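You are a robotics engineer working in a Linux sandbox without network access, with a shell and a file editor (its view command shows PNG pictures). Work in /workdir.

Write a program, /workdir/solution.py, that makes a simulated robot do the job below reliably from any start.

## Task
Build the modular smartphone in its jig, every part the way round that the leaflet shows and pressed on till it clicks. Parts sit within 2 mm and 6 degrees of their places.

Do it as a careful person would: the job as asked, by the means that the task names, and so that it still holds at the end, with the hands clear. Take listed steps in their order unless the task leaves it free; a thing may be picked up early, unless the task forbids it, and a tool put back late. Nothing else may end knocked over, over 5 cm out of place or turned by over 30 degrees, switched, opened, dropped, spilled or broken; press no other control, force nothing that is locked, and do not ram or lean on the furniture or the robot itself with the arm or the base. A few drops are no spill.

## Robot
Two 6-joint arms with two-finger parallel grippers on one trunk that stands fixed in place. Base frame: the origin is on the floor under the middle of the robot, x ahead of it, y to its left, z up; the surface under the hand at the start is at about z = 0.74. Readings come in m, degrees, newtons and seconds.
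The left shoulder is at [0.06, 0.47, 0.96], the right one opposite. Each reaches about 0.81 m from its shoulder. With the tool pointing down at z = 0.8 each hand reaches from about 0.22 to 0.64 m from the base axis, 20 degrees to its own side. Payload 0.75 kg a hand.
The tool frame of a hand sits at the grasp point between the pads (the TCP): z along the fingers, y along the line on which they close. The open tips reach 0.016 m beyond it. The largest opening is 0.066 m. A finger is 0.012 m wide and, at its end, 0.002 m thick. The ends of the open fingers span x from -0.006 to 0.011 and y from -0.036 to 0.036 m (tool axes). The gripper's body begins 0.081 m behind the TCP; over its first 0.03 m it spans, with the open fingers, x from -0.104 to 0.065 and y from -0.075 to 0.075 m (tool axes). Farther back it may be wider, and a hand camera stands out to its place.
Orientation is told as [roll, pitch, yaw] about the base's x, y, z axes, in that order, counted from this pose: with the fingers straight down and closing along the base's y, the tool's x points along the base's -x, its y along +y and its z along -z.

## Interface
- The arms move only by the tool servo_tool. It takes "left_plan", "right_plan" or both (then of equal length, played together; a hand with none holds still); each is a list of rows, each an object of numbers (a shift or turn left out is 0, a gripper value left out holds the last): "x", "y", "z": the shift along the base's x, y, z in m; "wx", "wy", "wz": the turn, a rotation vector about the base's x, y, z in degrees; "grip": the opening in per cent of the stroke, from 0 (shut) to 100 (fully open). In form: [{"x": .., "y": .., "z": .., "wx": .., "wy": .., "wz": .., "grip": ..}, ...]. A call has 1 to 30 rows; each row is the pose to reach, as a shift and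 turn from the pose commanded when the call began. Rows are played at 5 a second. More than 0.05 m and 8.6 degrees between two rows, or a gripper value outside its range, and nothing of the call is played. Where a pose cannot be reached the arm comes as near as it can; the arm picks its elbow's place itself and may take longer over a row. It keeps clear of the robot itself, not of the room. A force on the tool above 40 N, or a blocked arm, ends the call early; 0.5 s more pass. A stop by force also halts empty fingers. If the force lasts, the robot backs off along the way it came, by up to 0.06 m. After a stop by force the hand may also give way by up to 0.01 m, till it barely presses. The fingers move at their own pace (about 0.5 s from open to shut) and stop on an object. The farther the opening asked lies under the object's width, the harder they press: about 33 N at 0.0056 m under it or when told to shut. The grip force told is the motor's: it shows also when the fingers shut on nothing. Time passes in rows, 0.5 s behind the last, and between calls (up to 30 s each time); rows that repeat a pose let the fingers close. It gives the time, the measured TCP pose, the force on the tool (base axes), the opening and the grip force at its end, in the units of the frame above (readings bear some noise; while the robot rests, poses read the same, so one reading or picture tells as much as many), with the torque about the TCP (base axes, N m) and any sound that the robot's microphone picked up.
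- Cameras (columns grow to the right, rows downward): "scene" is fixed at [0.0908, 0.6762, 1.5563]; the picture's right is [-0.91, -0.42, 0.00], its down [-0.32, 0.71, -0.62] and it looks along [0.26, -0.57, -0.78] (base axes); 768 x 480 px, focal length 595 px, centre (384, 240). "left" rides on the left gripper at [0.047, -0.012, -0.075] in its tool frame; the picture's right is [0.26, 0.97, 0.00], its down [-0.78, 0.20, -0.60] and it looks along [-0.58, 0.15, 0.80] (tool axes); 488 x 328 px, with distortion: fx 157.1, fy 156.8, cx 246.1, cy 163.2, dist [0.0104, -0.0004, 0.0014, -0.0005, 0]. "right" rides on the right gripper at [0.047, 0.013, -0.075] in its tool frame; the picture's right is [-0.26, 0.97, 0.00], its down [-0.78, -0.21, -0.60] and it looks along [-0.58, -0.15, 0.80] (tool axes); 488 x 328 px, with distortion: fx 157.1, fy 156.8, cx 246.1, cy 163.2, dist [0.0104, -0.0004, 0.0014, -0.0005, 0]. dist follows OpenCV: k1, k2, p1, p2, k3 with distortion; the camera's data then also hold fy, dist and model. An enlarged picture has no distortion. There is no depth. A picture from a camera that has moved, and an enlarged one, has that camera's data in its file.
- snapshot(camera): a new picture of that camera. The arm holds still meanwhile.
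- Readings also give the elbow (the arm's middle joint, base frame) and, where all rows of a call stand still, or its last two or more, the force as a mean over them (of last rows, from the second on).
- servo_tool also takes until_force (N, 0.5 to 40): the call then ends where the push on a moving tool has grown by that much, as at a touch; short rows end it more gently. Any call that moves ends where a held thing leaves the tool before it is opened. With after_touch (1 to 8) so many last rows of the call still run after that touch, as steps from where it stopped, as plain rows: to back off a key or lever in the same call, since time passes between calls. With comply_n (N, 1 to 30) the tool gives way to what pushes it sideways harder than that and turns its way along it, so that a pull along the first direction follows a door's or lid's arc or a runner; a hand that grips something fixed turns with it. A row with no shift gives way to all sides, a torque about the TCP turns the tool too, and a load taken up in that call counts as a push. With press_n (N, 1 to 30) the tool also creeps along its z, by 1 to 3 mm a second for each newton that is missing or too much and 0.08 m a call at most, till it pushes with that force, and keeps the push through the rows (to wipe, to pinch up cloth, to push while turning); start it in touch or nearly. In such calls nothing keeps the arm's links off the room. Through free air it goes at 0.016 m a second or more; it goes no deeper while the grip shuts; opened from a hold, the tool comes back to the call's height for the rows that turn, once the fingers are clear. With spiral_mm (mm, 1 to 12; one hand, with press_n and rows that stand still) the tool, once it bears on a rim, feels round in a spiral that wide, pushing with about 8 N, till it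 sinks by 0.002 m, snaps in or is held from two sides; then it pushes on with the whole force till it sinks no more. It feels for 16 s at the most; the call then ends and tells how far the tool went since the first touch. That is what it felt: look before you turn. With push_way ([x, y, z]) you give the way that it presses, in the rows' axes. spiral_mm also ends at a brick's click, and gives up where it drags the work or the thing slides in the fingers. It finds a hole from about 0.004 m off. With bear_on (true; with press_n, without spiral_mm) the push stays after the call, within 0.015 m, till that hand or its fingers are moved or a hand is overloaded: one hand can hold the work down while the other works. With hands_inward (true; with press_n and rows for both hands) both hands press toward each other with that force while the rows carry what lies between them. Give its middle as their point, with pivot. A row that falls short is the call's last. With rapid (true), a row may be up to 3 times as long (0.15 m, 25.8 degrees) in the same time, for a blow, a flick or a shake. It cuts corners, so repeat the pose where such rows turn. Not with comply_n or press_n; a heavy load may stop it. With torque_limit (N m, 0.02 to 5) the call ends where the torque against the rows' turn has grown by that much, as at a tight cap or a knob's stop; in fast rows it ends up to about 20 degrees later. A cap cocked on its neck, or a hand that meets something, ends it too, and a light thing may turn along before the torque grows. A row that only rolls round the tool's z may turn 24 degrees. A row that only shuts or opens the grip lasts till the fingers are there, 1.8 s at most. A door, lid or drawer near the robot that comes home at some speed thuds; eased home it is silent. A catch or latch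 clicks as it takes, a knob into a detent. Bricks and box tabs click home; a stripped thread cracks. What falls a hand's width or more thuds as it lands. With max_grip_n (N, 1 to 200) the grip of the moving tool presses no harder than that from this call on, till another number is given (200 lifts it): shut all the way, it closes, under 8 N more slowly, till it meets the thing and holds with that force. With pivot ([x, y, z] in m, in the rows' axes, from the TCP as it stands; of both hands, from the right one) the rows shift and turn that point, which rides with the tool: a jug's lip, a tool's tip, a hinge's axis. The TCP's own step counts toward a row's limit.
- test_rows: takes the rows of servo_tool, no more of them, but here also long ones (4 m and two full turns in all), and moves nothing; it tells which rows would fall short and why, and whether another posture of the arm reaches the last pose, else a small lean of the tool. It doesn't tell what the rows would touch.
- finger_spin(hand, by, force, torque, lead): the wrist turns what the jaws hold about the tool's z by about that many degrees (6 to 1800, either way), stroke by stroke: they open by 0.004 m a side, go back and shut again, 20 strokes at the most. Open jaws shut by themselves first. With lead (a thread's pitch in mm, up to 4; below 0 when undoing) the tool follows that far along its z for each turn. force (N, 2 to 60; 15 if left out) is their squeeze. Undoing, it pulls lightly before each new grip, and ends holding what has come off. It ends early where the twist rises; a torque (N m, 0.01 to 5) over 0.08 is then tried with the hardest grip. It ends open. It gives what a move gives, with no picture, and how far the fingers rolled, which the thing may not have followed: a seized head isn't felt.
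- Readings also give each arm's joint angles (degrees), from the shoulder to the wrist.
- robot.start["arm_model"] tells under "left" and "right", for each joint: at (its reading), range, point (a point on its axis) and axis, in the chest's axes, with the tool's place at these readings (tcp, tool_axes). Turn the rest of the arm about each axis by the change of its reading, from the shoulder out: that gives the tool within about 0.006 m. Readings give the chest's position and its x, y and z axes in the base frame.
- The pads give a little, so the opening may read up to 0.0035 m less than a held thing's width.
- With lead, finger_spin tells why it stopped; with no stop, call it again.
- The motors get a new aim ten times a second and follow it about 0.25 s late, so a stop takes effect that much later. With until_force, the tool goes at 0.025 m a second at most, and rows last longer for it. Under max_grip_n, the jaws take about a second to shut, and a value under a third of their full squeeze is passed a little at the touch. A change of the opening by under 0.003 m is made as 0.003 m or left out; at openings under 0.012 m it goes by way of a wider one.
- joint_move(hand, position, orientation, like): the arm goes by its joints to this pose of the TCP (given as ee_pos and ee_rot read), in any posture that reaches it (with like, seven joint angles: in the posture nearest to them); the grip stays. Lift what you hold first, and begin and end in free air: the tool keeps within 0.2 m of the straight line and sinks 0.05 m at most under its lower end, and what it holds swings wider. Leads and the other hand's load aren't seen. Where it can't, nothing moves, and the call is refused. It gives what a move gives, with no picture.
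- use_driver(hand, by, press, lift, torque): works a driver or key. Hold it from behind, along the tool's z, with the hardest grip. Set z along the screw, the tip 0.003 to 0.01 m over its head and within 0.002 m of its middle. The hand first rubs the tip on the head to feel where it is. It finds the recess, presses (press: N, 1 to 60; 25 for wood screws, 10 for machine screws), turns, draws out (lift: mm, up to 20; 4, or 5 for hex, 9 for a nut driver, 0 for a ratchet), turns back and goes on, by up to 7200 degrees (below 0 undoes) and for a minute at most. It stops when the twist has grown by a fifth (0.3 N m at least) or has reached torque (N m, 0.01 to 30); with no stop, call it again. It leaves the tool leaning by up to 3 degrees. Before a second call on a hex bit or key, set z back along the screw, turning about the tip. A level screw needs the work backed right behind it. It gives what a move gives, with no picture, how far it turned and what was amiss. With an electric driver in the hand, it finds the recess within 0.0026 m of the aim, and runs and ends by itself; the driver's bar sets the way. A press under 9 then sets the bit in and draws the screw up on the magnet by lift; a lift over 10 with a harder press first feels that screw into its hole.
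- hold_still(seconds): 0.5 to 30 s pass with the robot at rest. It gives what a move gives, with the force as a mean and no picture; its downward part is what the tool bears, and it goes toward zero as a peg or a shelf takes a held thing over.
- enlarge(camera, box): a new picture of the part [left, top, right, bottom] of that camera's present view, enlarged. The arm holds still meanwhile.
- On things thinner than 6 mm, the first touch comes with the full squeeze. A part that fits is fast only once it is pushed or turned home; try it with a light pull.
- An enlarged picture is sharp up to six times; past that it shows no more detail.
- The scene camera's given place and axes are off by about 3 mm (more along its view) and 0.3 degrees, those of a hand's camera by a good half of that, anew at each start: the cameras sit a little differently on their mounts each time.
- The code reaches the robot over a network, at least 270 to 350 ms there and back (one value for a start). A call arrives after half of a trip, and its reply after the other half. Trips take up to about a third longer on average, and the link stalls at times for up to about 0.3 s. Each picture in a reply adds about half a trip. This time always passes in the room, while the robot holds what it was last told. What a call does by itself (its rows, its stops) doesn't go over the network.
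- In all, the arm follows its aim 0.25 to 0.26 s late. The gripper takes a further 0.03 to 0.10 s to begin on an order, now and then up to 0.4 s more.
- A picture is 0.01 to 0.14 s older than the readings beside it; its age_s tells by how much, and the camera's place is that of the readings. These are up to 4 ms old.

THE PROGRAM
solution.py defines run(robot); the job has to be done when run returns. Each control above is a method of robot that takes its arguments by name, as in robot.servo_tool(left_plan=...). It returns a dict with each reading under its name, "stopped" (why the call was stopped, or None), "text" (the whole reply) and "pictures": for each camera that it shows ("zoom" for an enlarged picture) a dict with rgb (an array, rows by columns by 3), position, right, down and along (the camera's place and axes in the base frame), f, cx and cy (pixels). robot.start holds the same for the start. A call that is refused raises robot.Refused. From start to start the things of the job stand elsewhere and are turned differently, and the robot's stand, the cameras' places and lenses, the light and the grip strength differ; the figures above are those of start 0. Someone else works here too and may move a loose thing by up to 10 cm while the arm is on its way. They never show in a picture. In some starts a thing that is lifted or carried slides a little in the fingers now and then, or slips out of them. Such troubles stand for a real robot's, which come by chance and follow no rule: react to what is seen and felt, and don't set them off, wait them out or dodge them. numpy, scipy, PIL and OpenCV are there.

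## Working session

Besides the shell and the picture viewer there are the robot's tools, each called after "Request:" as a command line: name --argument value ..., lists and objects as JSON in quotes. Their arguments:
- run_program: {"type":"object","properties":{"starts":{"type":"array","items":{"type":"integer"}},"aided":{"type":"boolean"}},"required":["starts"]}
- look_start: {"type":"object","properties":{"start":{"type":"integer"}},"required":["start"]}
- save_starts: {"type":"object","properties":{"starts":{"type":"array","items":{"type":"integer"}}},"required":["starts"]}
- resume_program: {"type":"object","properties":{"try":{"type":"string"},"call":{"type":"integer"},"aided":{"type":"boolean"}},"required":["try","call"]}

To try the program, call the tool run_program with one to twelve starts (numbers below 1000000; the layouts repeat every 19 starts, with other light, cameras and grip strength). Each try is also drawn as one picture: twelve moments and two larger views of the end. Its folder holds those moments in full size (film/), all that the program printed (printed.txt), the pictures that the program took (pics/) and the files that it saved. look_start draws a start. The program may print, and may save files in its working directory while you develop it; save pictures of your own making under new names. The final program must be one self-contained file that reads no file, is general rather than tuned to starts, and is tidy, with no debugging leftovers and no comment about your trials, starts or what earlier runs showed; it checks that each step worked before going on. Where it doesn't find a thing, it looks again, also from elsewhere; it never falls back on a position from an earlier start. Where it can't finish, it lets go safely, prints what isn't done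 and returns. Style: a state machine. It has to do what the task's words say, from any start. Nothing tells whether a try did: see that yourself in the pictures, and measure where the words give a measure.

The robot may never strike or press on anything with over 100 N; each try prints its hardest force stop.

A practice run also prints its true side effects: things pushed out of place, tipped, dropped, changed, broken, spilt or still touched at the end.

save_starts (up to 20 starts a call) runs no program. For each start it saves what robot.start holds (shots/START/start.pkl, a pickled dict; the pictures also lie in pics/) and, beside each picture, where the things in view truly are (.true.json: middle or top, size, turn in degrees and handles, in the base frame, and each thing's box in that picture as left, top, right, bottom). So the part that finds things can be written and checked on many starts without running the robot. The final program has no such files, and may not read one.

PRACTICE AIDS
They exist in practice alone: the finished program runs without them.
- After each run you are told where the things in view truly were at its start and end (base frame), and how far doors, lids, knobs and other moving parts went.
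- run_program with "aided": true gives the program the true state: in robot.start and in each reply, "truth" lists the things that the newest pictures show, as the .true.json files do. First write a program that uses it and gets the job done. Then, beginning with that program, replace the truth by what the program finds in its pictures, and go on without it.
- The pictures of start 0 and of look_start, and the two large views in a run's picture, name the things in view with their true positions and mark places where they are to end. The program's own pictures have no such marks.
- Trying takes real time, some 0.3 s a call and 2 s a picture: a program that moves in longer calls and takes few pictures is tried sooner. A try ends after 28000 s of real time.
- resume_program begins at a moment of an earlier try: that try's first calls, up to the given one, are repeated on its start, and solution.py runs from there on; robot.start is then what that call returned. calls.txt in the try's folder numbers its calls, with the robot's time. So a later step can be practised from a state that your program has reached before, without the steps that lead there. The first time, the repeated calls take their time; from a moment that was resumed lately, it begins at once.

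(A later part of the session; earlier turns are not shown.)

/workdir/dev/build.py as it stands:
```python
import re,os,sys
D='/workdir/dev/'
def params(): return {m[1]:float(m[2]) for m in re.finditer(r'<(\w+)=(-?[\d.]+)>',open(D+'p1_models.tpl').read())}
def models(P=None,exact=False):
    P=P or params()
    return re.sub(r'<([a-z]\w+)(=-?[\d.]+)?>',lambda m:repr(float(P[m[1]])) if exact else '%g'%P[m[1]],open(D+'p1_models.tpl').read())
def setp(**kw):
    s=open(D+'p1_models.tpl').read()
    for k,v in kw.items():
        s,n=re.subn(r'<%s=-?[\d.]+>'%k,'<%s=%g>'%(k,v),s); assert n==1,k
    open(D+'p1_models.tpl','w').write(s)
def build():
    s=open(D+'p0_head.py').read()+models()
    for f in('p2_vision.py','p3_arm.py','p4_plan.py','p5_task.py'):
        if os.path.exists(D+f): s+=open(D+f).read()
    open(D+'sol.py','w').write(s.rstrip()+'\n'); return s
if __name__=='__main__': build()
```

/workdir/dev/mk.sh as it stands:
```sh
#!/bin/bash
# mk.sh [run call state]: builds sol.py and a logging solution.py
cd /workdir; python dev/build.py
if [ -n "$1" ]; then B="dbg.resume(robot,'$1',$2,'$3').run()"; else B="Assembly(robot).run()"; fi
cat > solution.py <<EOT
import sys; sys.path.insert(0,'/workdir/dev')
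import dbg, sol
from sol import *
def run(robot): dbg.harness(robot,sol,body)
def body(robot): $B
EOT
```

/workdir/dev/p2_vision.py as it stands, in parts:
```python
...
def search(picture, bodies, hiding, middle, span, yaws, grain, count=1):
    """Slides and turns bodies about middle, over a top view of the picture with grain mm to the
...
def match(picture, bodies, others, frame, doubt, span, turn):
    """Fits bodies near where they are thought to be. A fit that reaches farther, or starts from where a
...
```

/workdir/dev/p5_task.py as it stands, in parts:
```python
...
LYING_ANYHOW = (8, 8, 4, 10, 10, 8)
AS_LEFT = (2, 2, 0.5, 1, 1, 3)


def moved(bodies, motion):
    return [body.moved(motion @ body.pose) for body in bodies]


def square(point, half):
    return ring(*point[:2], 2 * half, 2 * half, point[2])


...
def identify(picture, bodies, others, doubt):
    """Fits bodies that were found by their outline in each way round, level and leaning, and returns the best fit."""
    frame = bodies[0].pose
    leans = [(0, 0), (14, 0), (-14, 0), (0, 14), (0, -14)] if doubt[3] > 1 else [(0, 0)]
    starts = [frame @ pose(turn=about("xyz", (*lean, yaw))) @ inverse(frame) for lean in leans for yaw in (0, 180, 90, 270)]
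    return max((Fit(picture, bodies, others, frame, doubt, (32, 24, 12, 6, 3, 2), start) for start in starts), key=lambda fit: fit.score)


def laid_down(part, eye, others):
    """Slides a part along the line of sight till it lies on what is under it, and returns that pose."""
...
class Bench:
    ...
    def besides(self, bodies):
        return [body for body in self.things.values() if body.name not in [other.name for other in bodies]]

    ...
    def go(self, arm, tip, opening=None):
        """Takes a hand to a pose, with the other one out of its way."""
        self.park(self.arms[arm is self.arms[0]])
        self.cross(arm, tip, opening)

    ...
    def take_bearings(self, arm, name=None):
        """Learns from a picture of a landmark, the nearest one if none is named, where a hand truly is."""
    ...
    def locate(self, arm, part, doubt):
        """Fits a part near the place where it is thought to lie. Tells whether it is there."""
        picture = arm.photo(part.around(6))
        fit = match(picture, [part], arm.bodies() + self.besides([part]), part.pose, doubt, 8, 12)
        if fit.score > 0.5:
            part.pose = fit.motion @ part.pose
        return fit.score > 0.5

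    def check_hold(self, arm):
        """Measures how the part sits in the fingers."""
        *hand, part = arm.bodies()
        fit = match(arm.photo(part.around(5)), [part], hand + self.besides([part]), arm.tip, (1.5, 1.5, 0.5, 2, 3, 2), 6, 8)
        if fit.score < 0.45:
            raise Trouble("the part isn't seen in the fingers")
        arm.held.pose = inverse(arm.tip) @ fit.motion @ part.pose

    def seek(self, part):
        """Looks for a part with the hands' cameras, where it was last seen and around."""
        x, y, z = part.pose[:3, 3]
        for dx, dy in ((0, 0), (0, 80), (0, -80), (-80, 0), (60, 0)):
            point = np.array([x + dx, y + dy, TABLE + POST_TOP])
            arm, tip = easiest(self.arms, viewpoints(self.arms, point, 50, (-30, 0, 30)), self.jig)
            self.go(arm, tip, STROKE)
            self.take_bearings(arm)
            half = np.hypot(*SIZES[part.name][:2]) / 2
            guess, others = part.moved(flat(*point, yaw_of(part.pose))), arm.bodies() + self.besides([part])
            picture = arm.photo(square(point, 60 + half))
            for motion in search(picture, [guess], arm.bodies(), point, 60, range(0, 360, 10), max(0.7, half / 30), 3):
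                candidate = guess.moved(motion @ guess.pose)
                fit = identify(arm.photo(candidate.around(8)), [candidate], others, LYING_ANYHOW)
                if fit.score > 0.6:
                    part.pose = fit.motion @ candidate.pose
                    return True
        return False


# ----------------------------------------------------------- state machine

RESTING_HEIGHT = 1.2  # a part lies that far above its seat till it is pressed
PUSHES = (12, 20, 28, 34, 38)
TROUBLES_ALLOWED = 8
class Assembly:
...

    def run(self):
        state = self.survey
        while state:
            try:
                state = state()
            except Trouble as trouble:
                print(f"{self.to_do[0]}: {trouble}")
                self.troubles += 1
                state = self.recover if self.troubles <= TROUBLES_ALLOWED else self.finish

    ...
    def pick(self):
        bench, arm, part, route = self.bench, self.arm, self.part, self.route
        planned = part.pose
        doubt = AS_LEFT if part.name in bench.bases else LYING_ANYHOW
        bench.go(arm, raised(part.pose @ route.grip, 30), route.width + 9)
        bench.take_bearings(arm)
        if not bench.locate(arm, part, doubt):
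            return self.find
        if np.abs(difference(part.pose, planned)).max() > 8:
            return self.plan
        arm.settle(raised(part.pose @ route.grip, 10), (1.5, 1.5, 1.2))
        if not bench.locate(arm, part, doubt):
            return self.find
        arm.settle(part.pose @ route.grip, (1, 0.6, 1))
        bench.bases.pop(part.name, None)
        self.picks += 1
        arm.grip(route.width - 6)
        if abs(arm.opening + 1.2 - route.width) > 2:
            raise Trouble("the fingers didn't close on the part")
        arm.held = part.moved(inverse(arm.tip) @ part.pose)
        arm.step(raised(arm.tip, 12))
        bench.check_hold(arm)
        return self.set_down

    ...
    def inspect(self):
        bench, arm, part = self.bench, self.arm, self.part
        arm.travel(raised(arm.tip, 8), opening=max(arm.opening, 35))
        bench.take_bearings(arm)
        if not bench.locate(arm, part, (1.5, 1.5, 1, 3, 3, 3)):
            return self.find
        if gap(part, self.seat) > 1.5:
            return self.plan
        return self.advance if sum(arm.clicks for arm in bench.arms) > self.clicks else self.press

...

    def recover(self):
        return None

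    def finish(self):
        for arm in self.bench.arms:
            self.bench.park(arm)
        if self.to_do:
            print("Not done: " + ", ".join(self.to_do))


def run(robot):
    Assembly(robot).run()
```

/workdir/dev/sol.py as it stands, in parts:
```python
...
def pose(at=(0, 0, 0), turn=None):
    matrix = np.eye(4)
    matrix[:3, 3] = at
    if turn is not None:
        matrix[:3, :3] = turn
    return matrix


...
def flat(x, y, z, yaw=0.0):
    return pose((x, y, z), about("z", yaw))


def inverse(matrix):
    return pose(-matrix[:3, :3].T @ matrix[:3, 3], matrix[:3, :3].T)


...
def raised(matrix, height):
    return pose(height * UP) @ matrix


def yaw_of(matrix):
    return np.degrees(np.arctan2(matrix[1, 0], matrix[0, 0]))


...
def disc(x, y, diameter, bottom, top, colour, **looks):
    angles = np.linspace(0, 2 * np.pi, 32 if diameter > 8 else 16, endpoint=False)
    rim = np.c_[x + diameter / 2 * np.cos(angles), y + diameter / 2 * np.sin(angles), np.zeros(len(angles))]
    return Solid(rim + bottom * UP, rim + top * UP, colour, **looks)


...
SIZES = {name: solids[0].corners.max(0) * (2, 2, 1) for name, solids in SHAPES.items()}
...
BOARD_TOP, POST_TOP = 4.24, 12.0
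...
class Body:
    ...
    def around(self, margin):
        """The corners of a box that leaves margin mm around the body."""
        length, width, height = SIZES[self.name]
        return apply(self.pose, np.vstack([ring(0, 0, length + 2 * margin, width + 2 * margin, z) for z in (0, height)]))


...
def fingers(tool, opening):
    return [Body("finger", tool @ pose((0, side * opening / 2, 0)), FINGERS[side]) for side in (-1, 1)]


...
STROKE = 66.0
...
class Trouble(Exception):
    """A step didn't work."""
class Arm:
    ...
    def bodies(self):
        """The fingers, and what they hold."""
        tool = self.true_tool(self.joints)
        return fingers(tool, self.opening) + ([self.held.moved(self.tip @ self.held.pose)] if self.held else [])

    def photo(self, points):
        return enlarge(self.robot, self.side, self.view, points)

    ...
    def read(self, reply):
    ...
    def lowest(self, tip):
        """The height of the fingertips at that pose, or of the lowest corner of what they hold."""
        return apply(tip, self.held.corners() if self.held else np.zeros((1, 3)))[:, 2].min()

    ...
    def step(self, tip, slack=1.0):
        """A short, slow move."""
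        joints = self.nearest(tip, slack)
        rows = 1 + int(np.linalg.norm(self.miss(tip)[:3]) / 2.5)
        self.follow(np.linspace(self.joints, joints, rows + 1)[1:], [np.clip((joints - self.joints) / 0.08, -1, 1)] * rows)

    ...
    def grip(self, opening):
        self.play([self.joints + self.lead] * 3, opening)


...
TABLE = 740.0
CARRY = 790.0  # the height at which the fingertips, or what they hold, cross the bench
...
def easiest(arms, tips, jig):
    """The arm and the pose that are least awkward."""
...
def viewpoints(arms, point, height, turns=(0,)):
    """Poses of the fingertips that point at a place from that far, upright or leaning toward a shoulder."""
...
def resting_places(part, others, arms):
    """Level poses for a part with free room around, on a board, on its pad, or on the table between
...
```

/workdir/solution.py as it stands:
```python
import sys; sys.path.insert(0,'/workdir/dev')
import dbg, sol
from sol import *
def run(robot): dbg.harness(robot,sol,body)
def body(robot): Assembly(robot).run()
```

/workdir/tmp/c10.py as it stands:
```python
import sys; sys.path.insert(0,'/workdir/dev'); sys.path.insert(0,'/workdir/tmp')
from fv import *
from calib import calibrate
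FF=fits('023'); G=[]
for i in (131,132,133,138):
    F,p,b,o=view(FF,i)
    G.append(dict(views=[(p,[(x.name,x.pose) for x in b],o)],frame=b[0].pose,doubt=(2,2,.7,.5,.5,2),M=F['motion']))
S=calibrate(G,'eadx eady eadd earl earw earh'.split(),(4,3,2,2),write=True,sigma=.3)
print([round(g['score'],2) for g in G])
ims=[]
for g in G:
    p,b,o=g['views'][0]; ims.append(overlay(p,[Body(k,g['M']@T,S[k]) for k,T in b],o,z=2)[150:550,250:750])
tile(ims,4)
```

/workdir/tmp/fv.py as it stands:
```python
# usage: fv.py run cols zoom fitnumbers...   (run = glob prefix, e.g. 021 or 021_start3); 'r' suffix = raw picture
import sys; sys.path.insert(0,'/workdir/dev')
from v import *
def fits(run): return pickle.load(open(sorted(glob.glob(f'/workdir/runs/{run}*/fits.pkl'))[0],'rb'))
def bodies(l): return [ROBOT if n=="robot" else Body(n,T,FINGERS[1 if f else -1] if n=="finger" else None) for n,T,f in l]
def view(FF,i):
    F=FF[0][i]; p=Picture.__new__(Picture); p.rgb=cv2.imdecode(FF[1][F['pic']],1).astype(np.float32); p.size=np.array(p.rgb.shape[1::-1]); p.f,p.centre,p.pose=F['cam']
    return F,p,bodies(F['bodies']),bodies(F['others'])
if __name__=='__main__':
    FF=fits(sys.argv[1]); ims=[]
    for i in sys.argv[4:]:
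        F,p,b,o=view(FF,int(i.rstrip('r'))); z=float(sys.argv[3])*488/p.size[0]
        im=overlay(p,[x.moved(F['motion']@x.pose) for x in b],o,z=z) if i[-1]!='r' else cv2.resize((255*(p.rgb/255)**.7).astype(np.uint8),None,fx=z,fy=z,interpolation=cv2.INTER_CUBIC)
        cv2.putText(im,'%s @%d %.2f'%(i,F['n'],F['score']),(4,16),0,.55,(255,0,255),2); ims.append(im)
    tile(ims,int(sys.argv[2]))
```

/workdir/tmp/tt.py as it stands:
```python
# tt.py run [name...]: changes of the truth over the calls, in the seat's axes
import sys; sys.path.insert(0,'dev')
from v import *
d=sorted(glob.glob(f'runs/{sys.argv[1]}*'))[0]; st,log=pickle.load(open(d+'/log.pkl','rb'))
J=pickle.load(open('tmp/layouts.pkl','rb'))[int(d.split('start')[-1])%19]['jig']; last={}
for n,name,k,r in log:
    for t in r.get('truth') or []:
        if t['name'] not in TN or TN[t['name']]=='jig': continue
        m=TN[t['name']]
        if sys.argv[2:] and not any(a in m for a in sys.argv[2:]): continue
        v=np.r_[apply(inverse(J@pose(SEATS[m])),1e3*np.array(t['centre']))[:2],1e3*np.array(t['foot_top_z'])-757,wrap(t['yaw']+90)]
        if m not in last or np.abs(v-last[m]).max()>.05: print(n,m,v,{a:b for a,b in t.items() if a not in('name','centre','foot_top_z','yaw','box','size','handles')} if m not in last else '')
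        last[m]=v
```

View /workdir/tmp/a.png

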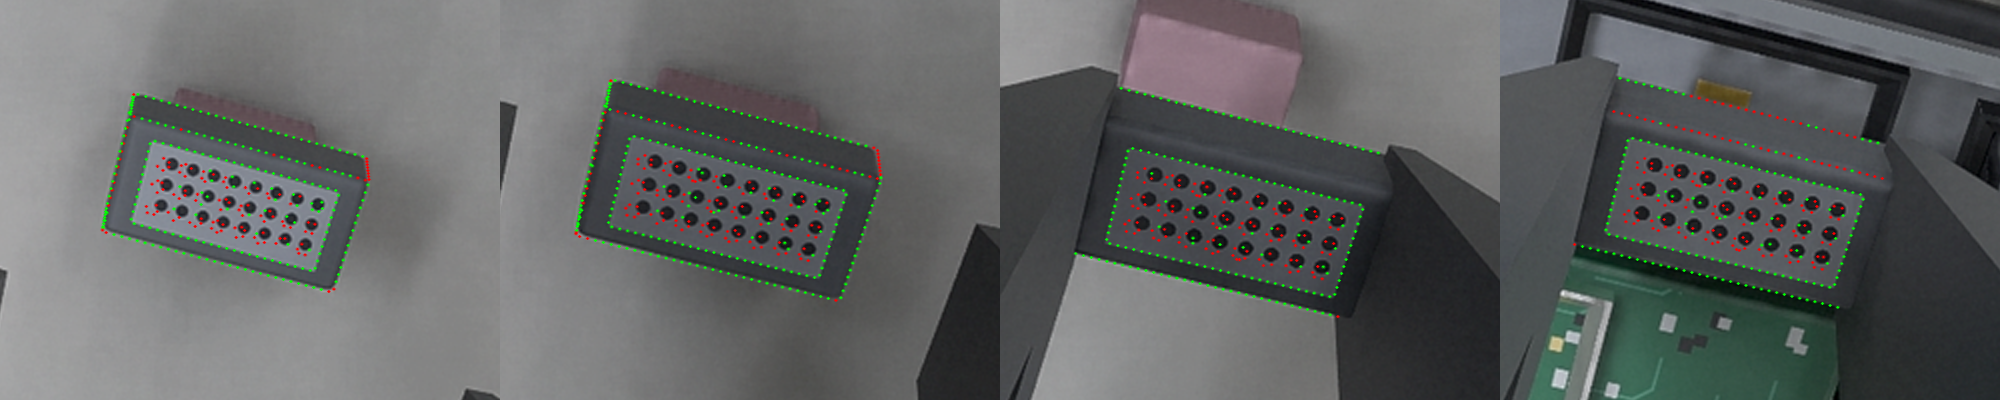

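```bash
cd /workdir && python - <<'EOF'
s=open('dev/p1_models.tpl').read()
import re
s=re.sub(r"disc\(<eadx=[\d.]+> \* x, <eady=[\d.]+> \* y,","disc(<eaox=0.2> + <eadx=1.5> * x, <eaoy=0.3> + <eady=1.5> * y,",s)
open('dev/p1_models.tpl','w').write(s)
EOF
for a in "0.2 0.3" "-0.2 0.3" "0.2 -0.3" "-0.2 -0.3"; do set -- $a; python -c "
import sys; sys.path.insert(0,'dev'); import build; build.setp(eaox=$1,eaoy=$2)"; sed "s/'eadx eady/'eaox eaoy eadx eady/; s/write=True/write=False/" tmp/c10.py > tmp/c11.py; python tmp/c11.py | tail -2; done
```

```text
eaox 0.2>-0.29(0.01), eaoy 0.3>0.29(0.01), eadx 1.5>1.46(0.01), eady 1.5>1.42(0.00), eadd 0.81>0.82(0.01), earl 5.73>5.74(0.02), earw 12.68>12.68(0.03), earh 4.24>4.24(0.05)
[np.float64(1.0), np.float64(0.98), np.float64(1.0), np.float64(0.86)]
eaox -0.2>-0.30(0.01), eaoy 0.3>0.28(0.01), eadx 1.5>1.46(0.01), eady 1.5>1.42(0.00), eadd 0.81>0.82(0.01), earl 5.73>5.75(0.02), earw 12.68>12.70(0.03), earh 4.24>4.26(0.05)
[np.float64(1.0), np.float64(0.98), np.float64(1.0), np.float64(0.86)]
eaox 0.2>-0.26(0.02), eaoy -0.3>-0.01(0.04), eadx 1.5>1.44(0.02), eady 1.5>1.52(0.01), eadd 0.81>0.75(0.02), earl 5.73>5.74(0.02), earw 12.68>12.68(0.03), earh 4.24>4.24(0.05)
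[np.float64(0.83), np.float64(0.81), np.float64(0.76), np.float64(0.66)]
eaox -0.2>-0.30(0.01), eaoy -0.3>0.26(0.02), eadx 1.5>1.46(0.01), eady 1.5>1.43(0.00), eadd 0.81>0.82(0.01), earl 5.73>5.76(0.02), earw 12.68>12.77(0.03), earh 4.24>4.40(0.05)
[np.float64(0.99), np.float64(0.94), np.float64(0.97), np.float64(0.86)]
```

```bash
cd /workdir && python - <<'EOF'
import sys; sys.path.insert(0,'dev')
import build
build.setp(eaox=-0.3,eaoy=0.28,eadx=1.46,eady=1.42)
s=open('dev/p5_task.py').read()

old=s[s.index("    def check_hold(self, arm):"):s.index("# ----------------------------------------------------------- state machine")]
new='''    def check_hold(self, arm):
        """Measures how the part sits in the fingers. Tells whether it is seen there."""
        *hand, part = arm.bodies()
        fit = match(arm.photo(part.around(5)), [part], hand + self.besides([part]), arm.tip, IN_THE_FINGERS, 6, 8)
        if fit.score > 0.45:
            arm.held.pose = inverse(arm.tip) @ fit.motion @ part.pose
        return fit.score > 0.45

    def seek(self, part):
        """Looks for a part with the hands' cameras, where it was last seen and around. Tells whether it was found."""
        half = np.hypot(*SIZES[part.name][:2]) / 2
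        for dx, dy in ((0, 0), (-50, 70), (-50, -70), (40, 70), (40, -70)):
            point = np.r_[part.pose[:2, 3] + (dx, dy), TABLE + POST_TOP]
            arm, tip = easiest(self.arms, viewpoints(self.arms, point, 55, (-30, 0, 30)), self.jig)
            self.go(arm, tip, STROKE)
            self.take_bearings(arm)
            guess, others = part.moved(flat(*point, yaw_of(part.pose))), self.besides([part])
            picture = arm.photo(square(point, 65 + half))
            for motion in search(picture, [guess], arm.bodies(), point, 65, range(0, 360, 10), max(0.6, half / 30), 4):
                candidate = guess.moved(motion @ guess.pose)
                candidate.pose = laid_down(candidate, picture.pose[:3, 3], others)
                fit = identify(arm.photo(candidate.around(8)), [candidate], arm.bodies() + others, LYING_ANYHOW)
                if fit.score > 0.65:
                    part.pose = fit.motion @ candidate.pose
                    return True
        return False


'''
s=s.replace(old,new)
s=s.replace("AS_LEFT = (2, 2, 0.5, 1, 1, 3)\n","ON_ITS_POST = (2, 2, 0.3, 0.3, 0.3, 3)\nAS_LEFT = (1.5, 1.5, 0.7, 1, 1, 3)\nIN_THE_FINGERS = (1.5, 1.5, 0.5, 0.5, 1, 2)\n")
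s=s.replace("doubt = AS_LEFT if part.name in bench.bases else LYING_ANYHOW","doubt = ON_ITS_POST if part.name in bench.bases else LYING_ANYHOW")
s=s.replace("bench.locate(arm, part, (1.5, 1.5, 1, 3, 3, 3))","bench.locate(arm, part, AS_LEFT)")
s=s.replace('''            bench.take_bearings(arm)
            bench.check_hold(arm)
''','''            bench.take_bearings(arm)
            if not bench.check_hold(arm) and self.route.last:
                raise Trouble("the part isn't seen in the fingers")
''')
s=s.replace('''        if abs(arm.opening + 1.2 - route.width) > 2:
''','''        if not self.gripping():
''')
s=s.replace('''    def run(self):
''','''    def gripping(self):
        return abs(self.arm.opening + PAD_GIVE - self.route.width) < 2

    def run(self):
''')
s=s.replace("PUSHES = ","PAD_GIVE = 1.2  # the opening reads that much less than the width of what is held\nPUSHES = ")
s=s.replace('''            except Trouble as trouble:''','''            except (Trouble, self.bench.robot.Refused) as trouble:''')
s=s.replace("state = self.recover if self.troubles <= TROUBLES_ALLOWED else self.finish","state = self.recover if self.troubles <= TROUBLES_ALLOWED + 2 else None")
old=s[s.index("    def recover(self):"):s.index("    def finish(self):")]
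new='''    def recover(self):
        """Backs off upward, and goes on according to what the hand still holds."""
        arm = self.arm
        if not arm:
            return self.survey if self.troubles < 3 else self.finish
        if arm.held and not self.gripping():
            self.part.pose, arm.held = arm.bodies()[-1].pose, None
        if not arm.held:
            arm.grip(arm.opening + 6)
        arm.step(raised(arm.tip, max(CARRY - arm.lowest(arm.tip), 0)))
        if arm.held:
            return self.put_aside
        return self.find if self.troubles < TROUBLES_ALLOWED else self.finish

    def put_aside(self):
        """Chooses a free place where what the hand holds can be set down, to be taken anew."""
        bench, arm = self.bench, self.arm
        part = arm.bodies()[-1]
        places = np.array(resting_places(part, bench.besides([part]), bench.arms))
        _, tip = easiest([arm], places @ inverse(arm.held.pose), bench.jig)
        self.route.goal, self.route.last = tip @ arm.held.pose, False
        return self.set_down

'''
s=s.replace(old,new)
open('dev/p5_task.py','w').write(s)
EOF
dev/mk.sh 023 211 plan
```

```text
(no output)
```

Request:
resume_program --try "023_start3" --call 211 --aided true

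```text
start 3: the program ran to its end; ended at 1515 s after 546 calls; force stops 0; side effects: none; picture: runs/024_start3/film.png
truly, at the start (base frame, m): slim black battery middle [0.3, -0.275, 0.743], turned -71.0 degrees; green logic board middle [0.445, 0.375, 0.754], turned -75.0 degrees; blue socket board middle [0.316, 0.336, 0.755], turned -75.0 degrees; large silver camera middle [0.319, -0.009, 0.755], turned -86.0 degrees; gold camera middle [0.366, 0.416, 0.755], turned -75.0 degrees; small red camera middle [0.323, -0.069, 0.755], turned -86.0 degrees; grey earpiece middle [0.377, 0.357, 0.754], turned -75.0 degrees; black speaker box middle [0.407, -0.118, 0.755], turned -86.0 degrees; white card reader middle [0.351, 0.474, 0.754], turned -75.0 degrees; purple headphone module middle [0.333, -0.129, 0.755], turned -86.0 degrees; copper vibration module middle [0.434, 0.434, 0.754], turned -75.0 degrees; chip shield middle [0.419, 0.492, 0.754], turned -75.0 degrees; amber flex strip middle [0.261, -0.074, 0.755], turned -86.0 degrees; orange back shell middle [0.3, 0.146, 0.751], turned -73.0 degrees; black lens bezel middle [0.29, 0.432, 0.754], turned -75.0 degrees; smartphone frame middle [0.423, 0.14, 0.757], turned -90.0 degrees
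truly, at the end (base frame, m): slim black battery middle [0.423, 0.14, 0.761], turned -90.0 degrees; green logic board middle [0.413, 0.185, 0.76], turned -90.0 degrees; blue socket board middle [0.423, 0.077, 0.761], turned -90.0 degrees; large silver camera middle [0.445, 0.202, 0.762], turned -90.0 degrees; gold camera middle [0.445, 0.182, 0.761], turned -89.0 degrees; small red camera middle [0.4, 0.206, 0.761], turned -90.0 degrees; grey earpiece middle [0.422, 0.206, 0.761], turned -90.0 degrees; black speaker box middle [0.406, 0.098, 0.761], turned -91.0 degrees; white card reader middle [0.444, 0.098, 0.76], turned -90.0 degrees; purple headphone module middle [0.447, 0.077, 0.761], turned -89.0 degrees; chip shield middle [0.406, 0.185, 0.763], turned -91.0 degrees; orange back shell middle [0.423, 0.14, 0.769], turned -90.0 degrees; black lens bezel middle [0.445, 0.192, 0.771], turned -90.0 degrees; module board middle [0.366, 0.416, 0.746], turned -75.0 degrees; large yellow plug middle [0.318, -0.521, 0.744], turned 0.0 degrees; small blue plug middle [0.268, -0.52, 0.744], turned 0.0 degrees
earpiece: clicked into its seat
red camera: clicked into its seat
chip shield: clicked into its seat
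vibration module: clicked into its seat
headphone module: clicked into its seat
socket board: clicked into its seat
card reader: clicked into its seat
speaker: clicked into its seat
flex strip: no click
flex strip: clicked into its seat
back shell: clicked into its seat
lens bezel: clicked into its seat
```

```bash
cd /workdir
sed -n '/== plan \[.flex/,$p' runs/024_start3/log.txt | sed 's/  */ /g' | cut -c1-120 | grep -v "fit#.* jig 0.[89]" | awk '/fit#/{n++; if(n>3) next} !/fit#/{n=0} {print}'
```

```text
== plan ['flex strip'] @594 t=1200
 route left tilt 4 width 7.1 cost 1.2 seat from [261.13 -76.29 752. ] yaw -86 tilt 0
== pick ['flex strip'] @594 t=1200
 L travel @595 (1) [-1.15 1.95 -3.85 0.72 0.15 -0. ] Fz -0.5 open 16.0
 fit#301 @596 right board 0.68 [-1.66 1.75 0.22 -0.13 -0.14 0.17]
 fit#302 @596 right board 0.68 [-1.66 1.75 0.22 -0.13 -0.14 0.17]
 fit#303 @596 right board 0.68 [-1.66 1.75 0.22 -0.13 -0.14 0.17]
 L settle @598 (1) [ 0.6 -1.16 0.78 -0.32 0.06 0.07] Fz -0.5 open 16.0
 fit#307 @599 flex strip 0.75 [ 0.32 0.03 0.04 0.01 -0.01 -0.17]
 fit#308 @599 flex strip 0.75 [ 0.32 0.03 0.04 0.01 -0.01 -0.18]
 L settle @605 (6) [ 0.17 -0.2 -0.23 0.38 0.33 0.23] Fz -0.8 open 16.0
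 L grip @606 (1) [260.49 -77.67 754.91] Fz -0.2 open 6.1
== gripping ['flex strip'] @606 t=1225
 fit#309 @608 flex strip 0.83 [-0.13 -0.53 -0.29 -0.03 0.2 0.24]
 fit#310 @608 flex strip 0.83 [-0.13 -0.53 -0.29 -0.03 0.2 0.24]
== set_down ['flex strip'] @608 t=1228
 L travel @609 (1) [ 0.49 1.29 -2.71 -0.05 0.01 -0.22] Fz -0.3 open 6.1
 fit#313 @611 flex strip 0.90 [ 0.05 0.02 -0.15 -0.04 0.2 -0.2 ]
 fit#314 @611 flex strip 0.90 [ 0.05 0.02 -0.15 -0.04 0.2 -0.2 ]
 L settle @612 (1) [-0.86 0.34 -0.41 -0.22 0.55 0.83] Fz -0.2 open 6.1
 fit#317 @614 flex strip 0.88 [ 0.04 0.02 -0.13 -0.05 0.18 -0.12]
 fit#318 @614 flex strip 0.88 [ 0.04 0.02 -0.13 -0.05 0.18 -0.12]
 L land @615 (1) [ 0.17 0.12 1.22 -0.02 0.1 0.33] Fz 0.5 open 6.1
 fit#321 @617 flex strip 0.86 [-0.01 -0.01 -0.08 -0.04 0.12 -0.05]
 fit#322 @617 flex strip 0.86 [-0.01 -0.01 -0.08 -0.04 0.12 -0.05]
== release ['flex strip'] @617 t=1242
 L grip @618 (1) [427.63 128.38 765.24] Fz -0.8 open 11.1
== inspect ['flex strip'] @619 t=1248
 L travel @620 (1) [ 0.16 -1.41 0.31 -0.1 0.18 0.44] Fz -1.2 open 35.1
 fit#325 @622 flex strip 0.77 [ 0.15 0.06 -0.22 0.05 0.2 -0.05]
 fit#326 @622 flex strip 0.77 [ 0.15 0.06 -0.22 0.04 0.2 -0.05]
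 in seat [-0.32 -0.22 2.37 0.45 0.22 0.4 ]
== press ['flex strip'] @622 t=1250
 L travel @623 (1) [-1.05 -0.75 1.33 0.01 -0.08 -0.35] Fz -1.9 open 0.0
 L settle @625 (1) [-0.86 0.91 -1.14 0.48 0.18 -0.52] Fz -1.4 open 0.0
 L land @626 (1) [ 0.72 -0.23 -0.27 0.25 -0.15 -0.46] Fz -0.2 open 0.0
 L press @631 (5) [428.52 180.33 763.42] Fz -1.0 open 0.0
 L travel @633 (1) [ 1.23 2.91 -1.9 0.29 0.09 0.27] Fz -0.8 open 0.0
 L settle @636 (2) [ 0.8 -0.66 -0.08 -0.15 0.06 0.53] Fz -1.9 open 0.0
 L land @637 (1) [-0.64 -0.33 1.26 0.1 0.49 0.54] Fz -0.5 open 0.0
 L press @642 (5) [426.58 79.42 763.56] Fz 0.7 open 0.0
 TROUBLE no click
== recover ['flex strip'] @643 t=1301
 L grip @644 (1) [426.48 79.23 780.03] Fz -0.3 open 6.0
== find ['flex strip'] @645 t=1305
 L travel @646 (1) [ 2.11 -1.46 1.86 -0.53 -0.34 0.23] Fz -0.5 open 66.0
 fit#331 @647 jig 0.79 [ 0.67 0.27 0.2 0.03 -0.02 0.02]
 fit#332 @647 jig 0.79 [ 0.67 0.28 0.21 0.02 -0.02 0.02]
 fit#333 @649 flex strip 0.00 [ -5.46 28.15 -29.06 -62. 8.24 18.07]
== plan ['flex strip'] @650 t=1307
 route left tilt 0 width 7.1 cost 0.7 seat from [427.54 129.83 761.96] yaw -90 tilt 1
== pick ['flex strip'] @650 t=1307
 L travel @651 (1) [-2.49 0.25 -0.29 0.42 -0.03 0.04] Fz -0.6 open 15.9
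 fit#375 @653 flex strip 0.85 [-0.19 -0.38 0.2 2.37 0.28 -0.02]
 fit#376 @653 flex strip 0.85 [-0.19 -0.38 0.21 2.37 0.28 -0.02]
 L settle @655 (2) [-0.76 0.07 -0.82 -0.28 0.52 0.19] Fz -0.7 open 15.9
 fit#377 @656 flex strip 0.72 [-0.03 -0.56 0.04 2.66 -0.22 -0.08]
 fit#378 @656 flex strip 0.72 [-0.03 -0.56 0.04 2.66 -0.22 -0.08]
 L settle @658 (2) [-0.18 0.84 -0.3 0.5 -0.2 -0.48] Fz -0.5 open 15.9
 L grip @659 (1) [425.83 131.11 764.53] Fz -0.1 open 5.9
== gripping ['flex strip'] @659 t=1331
 fit#379 @661 flex strip 0.76 [ 0.1 -0.3 -0.05 -0. 0.05 0.24]
 fit#380 @661 flex strip 0.74 [ 0.1 -0.3 -0.05 -0. 0.05 0.24]
== set_down ['flex strip'] @661 t=1334
 L travel @662 (1) [-1.86 2.43 0.76 0.48 0.28 0.16] Fz 0.4 open 6.1
 fit#383 @664 flex strip 0.84 [-0.01 -0.21 -0.04 -0.01 0.09 0.27]
 fit#384 @664 flex strip 0.84 [-0.01 -0.21 -0.04 -0.01 0.09 0.27]
 L settle @666 (2) [-0.54 0.71 0.4 -0.16 0.4 -0.23] Fz -0.1 open 6.1
 fit#387 @668 flex strip 0.84 [ 0.02 0.04 -0.01 -0.01 0.05 0.08]
 fit#388 @668 flex strip 0.84 [ 0.02 0.03 -0.01 -0.02 0.05 0.08]
 L land @669 (1) [ 0.78 -0.35 1.11 -0.08 -0.07 -0.29] Fz 1.8 open 5.9
 !! 671 None ['heard: snap']
 L land @671 (1) [-0.21 -0.23 0.04 0.12 0.32 -0.17] Fz -0.5 open 5.9
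 fit#391 @673 flex strip 0.85 [ 0.03 0.05 0.03 -0.03 0.15 0.08]
 fit#392 @673 flex strip 0.85 [ 0.03 0.05 0.03 -0.03 0.15 0.08]
== release ['flex strip'] @673 t=1353
 L grip @674 (1) [428.14 129.88 764.07] Fz -0.9 open 10.8
== inspect ['flex strip'] @675 t=1359
 L travel @676 (1) [ 0.54 -0.57 -0.1 -0.19 -0.21 0.03] Fz -0.3 open 34.8
 fit#395 @678 flex strip 0.75 [ 0.12 0.2 -0.01 0.07 -0.01 0.11]
 fit#396 @678 flex strip 0.75 [ 0.12 0.2 -0.01 0.07 -0.01 0.11]
 in seat [ 0.02 0.05 1.13 -0.17 0.2 -0.25]
== advance ['flex strip'] @678 t=1360
== plan ['back shell'] @678 t=1360
 route left tilt 0 width 34 cost 0.3 seat from [300.71 144.31 740.08] yaw -73 tilt 0
== pick ['back shell'] @678 t=1360
 L travel @679 (1) [ 0.33 1.19 -0.15 0.32 -0.06 -0.24] Fz -1.3 open 42.8
 fit#399 @681 back shell 0.97 [-1.6 0.08 -1.53 -0.27 -0.22 -0.21]
 fit#400 @681 back shell 0.97 [-1.6 0.08 -1.53 -0.27 -0.22 -0.21]
 L settle @683 (2) [-1.35 0.36 -1.21 0.21 0.39 0.31] Fz -0.3 open 42.8
 fit#401 @684 back shell 0.94 [-0.02 -0.78 0.02 -0.04 -0.14 0.16]
 fit#402 @684 back shell 0.94 [-0.02 -0.78 0.02 -0.04 -0.14 0.15]
 L settle @688 (4) [0.16 0.29 0.34 0.47 0.29 0.2 ] Fz -1.1 open 42.8
 L grip @689 (1) [300.85 140.53 755.11] Fz -0.2 open 32.2
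== gripping ['back shell'] @689 t=1384
 fit#403 @691 back shell 0.85 [-0.3 0.07 -0.28 -0.18 0.21 0.26]
 fit#404 @691 back shell 0.84 [-0.3 0.07 -0.28 -0.18 0.21 0.26]
== set_down ['back shell'] @691 t=1387
 L travel @692 (1) [-1.68 2.19 -1.35 0.25 0.26 0.23] Fz -0.6 open 32.2
 fit#405 @693 jig 1.00 [-0.13 0. 0.02 -0.01 0. -0.04]
 fit#406 @693 jig 1.00 [-0.13 0. 0.02 -0.01 0. -0.04]
 fit#407 @694 back shell 0.89 [ 0.05 0. -0.15 -0.04 -0.27 -0.01]
 L settle @695 (1) [ 0.01 -0.38 0.13 -0.29 0.05 0.3 ] Fz -1.0 open 32.2
 fit#409 @696 jig 1.00 [ 0.32 0. -0.85 0.06 0.16 -0.1 ]
 fit#410 @696 jig 1.00 [ 0.35 0. -0.83 0.06 0.19 -0.11]
 fit#411 @697 back shell 0.90 [ 0.11 -0.1 -0.14 -0.03 -0.14 0.15]
 L land @698 (1) [ 0.24 -0.25 1.12 -0.13 0.01 0.24] Fz -0.2 open 32.2
 fit#415 @700 back shell 0.88 [0.12 0.07 0.07 0.04 1.68 0.04]
 fit#416 @700 back shell 0.88 [0.12 0.07 0.07 0.04 1.68 0.04]
== release ['back shell'] @700 t=1401
 L grip @701 (1) [424.82 132.94 776.1 ] Fz -0.1 open 38.4
== inspect ['back shell'] @702 t=1407
 L travel @703 (1) [ 2.55 -2.64 3.12 -0.58 -0.59 0.13] Fz 0.0 open 38.4
 fit#419 @705 back shell 0.85 [ 0.61 0.05 -1.31 0.01 -1.11 -0. ]
 fit#420 @705 back shell 0.85 [ 0.61 0.05 -1.31 0.01 -1.11 -0. ]
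 in seat [ 0.36 0.2 1.33 -0.99 0.16 0.13]
== press ['back shell'] @705 t=1409
 L travel @706 (1) [-0.37 -1.82 -0.42 0.02 -0.15 -0.14] Fz -0.9 open 0.0
 fit#422 @707 jig 0.76 [ 0.33 1.76 0.2 -0.16 0.17 0.12]
 L settle @708 (1) [ 0.38 -0.31 0.93 0.32 -0.35 -0.22] Fz -1.5 open 0.0
 L land @709 (1) [-0.46 -0.35 0.53 0.45 -0.08 -0.14] Fz 0.2 open 0.0
 !! 711 None ['heard: snap']
 L press @712 (3) [422.2 133.78 778.69] Fz -0.1 open 0.0
== inspect ['back shell'] @713 t=1429
 L travel @714 (1) [ 0.14 0.39 0.67 -0.03 -0.1 -0.06] Fz 0.1 open 35.0
 fit#425 @716 back shell 0.61 [ 0.24 -0.61 -0.7 0.26 -0.63 -0.58]
 fit#426 @716 back shell 0.72 [ 0.45 -0.74 -0.67 0.99 -0.53 -0.2 ]
 in seat [ 0.81 -0.56 0.68 0.01 -0.37 -0.06]
== advance ['back shell'] @716 t=1431
== plan ['lens bezel'] @716 t=1431
 route left tilt 0 width 40.0 cost 0.4 seat from [290.77 430.9 752. ] yaw -75 tilt 0
== pick ['lens bezel'] @716 t=1431
 L travel @717 (1) [ 1.39 -0.67 1.01 0.05 -0.09 -0.06] Fz -0.7 open 49.0
 fit#427 @718 left board 0.97 [-2.46 1.79 -0.33 0.32 0.08 -0.16]
 fit#428 @718 left board 0.97 [-2.46 1.79 -0.33 0.32 0.08 -0.16]
 fit#429 @719 lens bezel 0.86 [ 0.04 0.07 0.05 0. 0.01 -0.01]
 L settle @720 (1) [-0.35 1.09 -0.73 0.21 -0.23 -0.68] Fz -0.6 open 49.0
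 fit#431 @721 lens bezel 0.99 [ 0.5 -0.06 0.06 0. -0.01 0.05]
 fit#432 @721 lens bezel 0.99 [ 0.5 -0.06 0.06 0. -0.01 0.05]
 L settle @725 (4) [-0.44 -0.21 -0.45 -0.1 -0.07 -0.27] Fz -1.4 open 49.0
 L grip @726 (1) [289.1 430.66 752.83] Fz -0.2 open 38.7
== gripping ['lens bezel'] @726 t=1453
 fit#433 @728 lens bezel 0.32 [-0.29 0.47 0.02 -0. 0.04 0.03]
 fit#434 @728 lens bezel 0.85 [ 0.91 0.88 -0.24 -0.11 0.17 -0.01]
== set_down ['lens bezel'] @728 t=1456
 L travel @729 (1) [-2.85 -0.44 -0.37 0.33 0.13 -0.22] Fz 0.0 open 38.7
 fit#437 @731 lens bezel 0.84 [ 0.07 0. -0.09 -0.08 0.22 -0.06]
 fit#438 @731 lens bezel 0.84 [ 0.07 0. -0.09 -0.08 0.22 -0.05]
 L settle @732 (1) [ 0.37 0.86 -0.79 0.27 0.18 -0.78] Fz -1.1 open 38.7
 fit#441 @734 lens bezel 0.94 [ 0.01 0. -0.01 -0.06 0.18 -0.01]
 fit#442 @734 lens bezel 0.94 [ 0.01 0. -0.01 -0.06 0.18 -0.01]
 L land @735 (1) [ 0.36 0.38 1.84 -0.43 0.22 -0.25] Fz 0.5 open 38.7
 fit#445 @737 lens bezel 1.00 [ 0.05 0.01 -0.07 -0.08 0.15 -0. ]
 fit#446 @737 lens bezel 1.00 [ 0.05 0.01 -0.06 -0.08 0.15 -0.01]
== release ['lens bezel'] @737 t=1471
 L grip @738 (1) [445.71 191.26 770.71] Fz 0.2 open 43.8
== inspect ['lens bezel'] @739 t=1477
 L travel @740 (1) [ 0.13 0.43 -0.23 0.02 -0.11 -0.06] Fz 0.4 open 43.8
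 fit#449 @742 lens bezel 0.34 [ 0.21 -0.34 0.06 0.03 0.02 -0.05]
 fit#450 @742 lens bezel 0.97 [-0.04 -1.06 -0.45 0.02 -0.08 -0.13]
 in seat [-0.22 -0.55 2.42 -0.26 -0.62 -0.42]
== press ['lens bezel'] @742 t=1479
 L travel @743 (1) [ 1.47 1.85 0.6 -0.11 0.23 0.34] Fz 0.4 open 0.0
 L settle @745 (1) [-0.8 0.39 0.81 -0.22 0.74 0.84] Fz 0.0 open 0.0
 L land @746 (1) [ 1.42 -1.4 0.9 -0.61 0.29 0.59] Fz 0.1 open 0.0
 L land @748 (1) [ 0.57 -0.56 0.95 -0.35 0.64 -0.09] Fz -0.9 open 0.0
 !! 751 None ['heard: snap']
 L press @752 (4) [445.89 190.53 772.4 ] Fz -0.1 open 0.0
== inspect ['lens bezel'] @753 t=1506
 L travel @754 (1) [-0.59 0.88 -0.24 0.17 0.02 -0.26] Fz -1.0 open 35.0
 fit#455 @756 lens bezel 1.00 [ 0.16 0.33 -1.16 -0.12 -0.07 -0.21]
 fit#456 @756 lens bezel 1.00 [ 0.16 0.33 -1.16 -0.12 -0.07 -0.2 ]
 in seat [-0.04 -0.22 1.26 -0.38 -0.69 -0.62]
== advance ['lens bezel'] @756 t=1508
== finish [] @756 t=1508
 L travel @757 (1) [-0.09 -1.52 -0.88 -0.16 -0.2 -0.12] Fz -0.4 open 35.0
```

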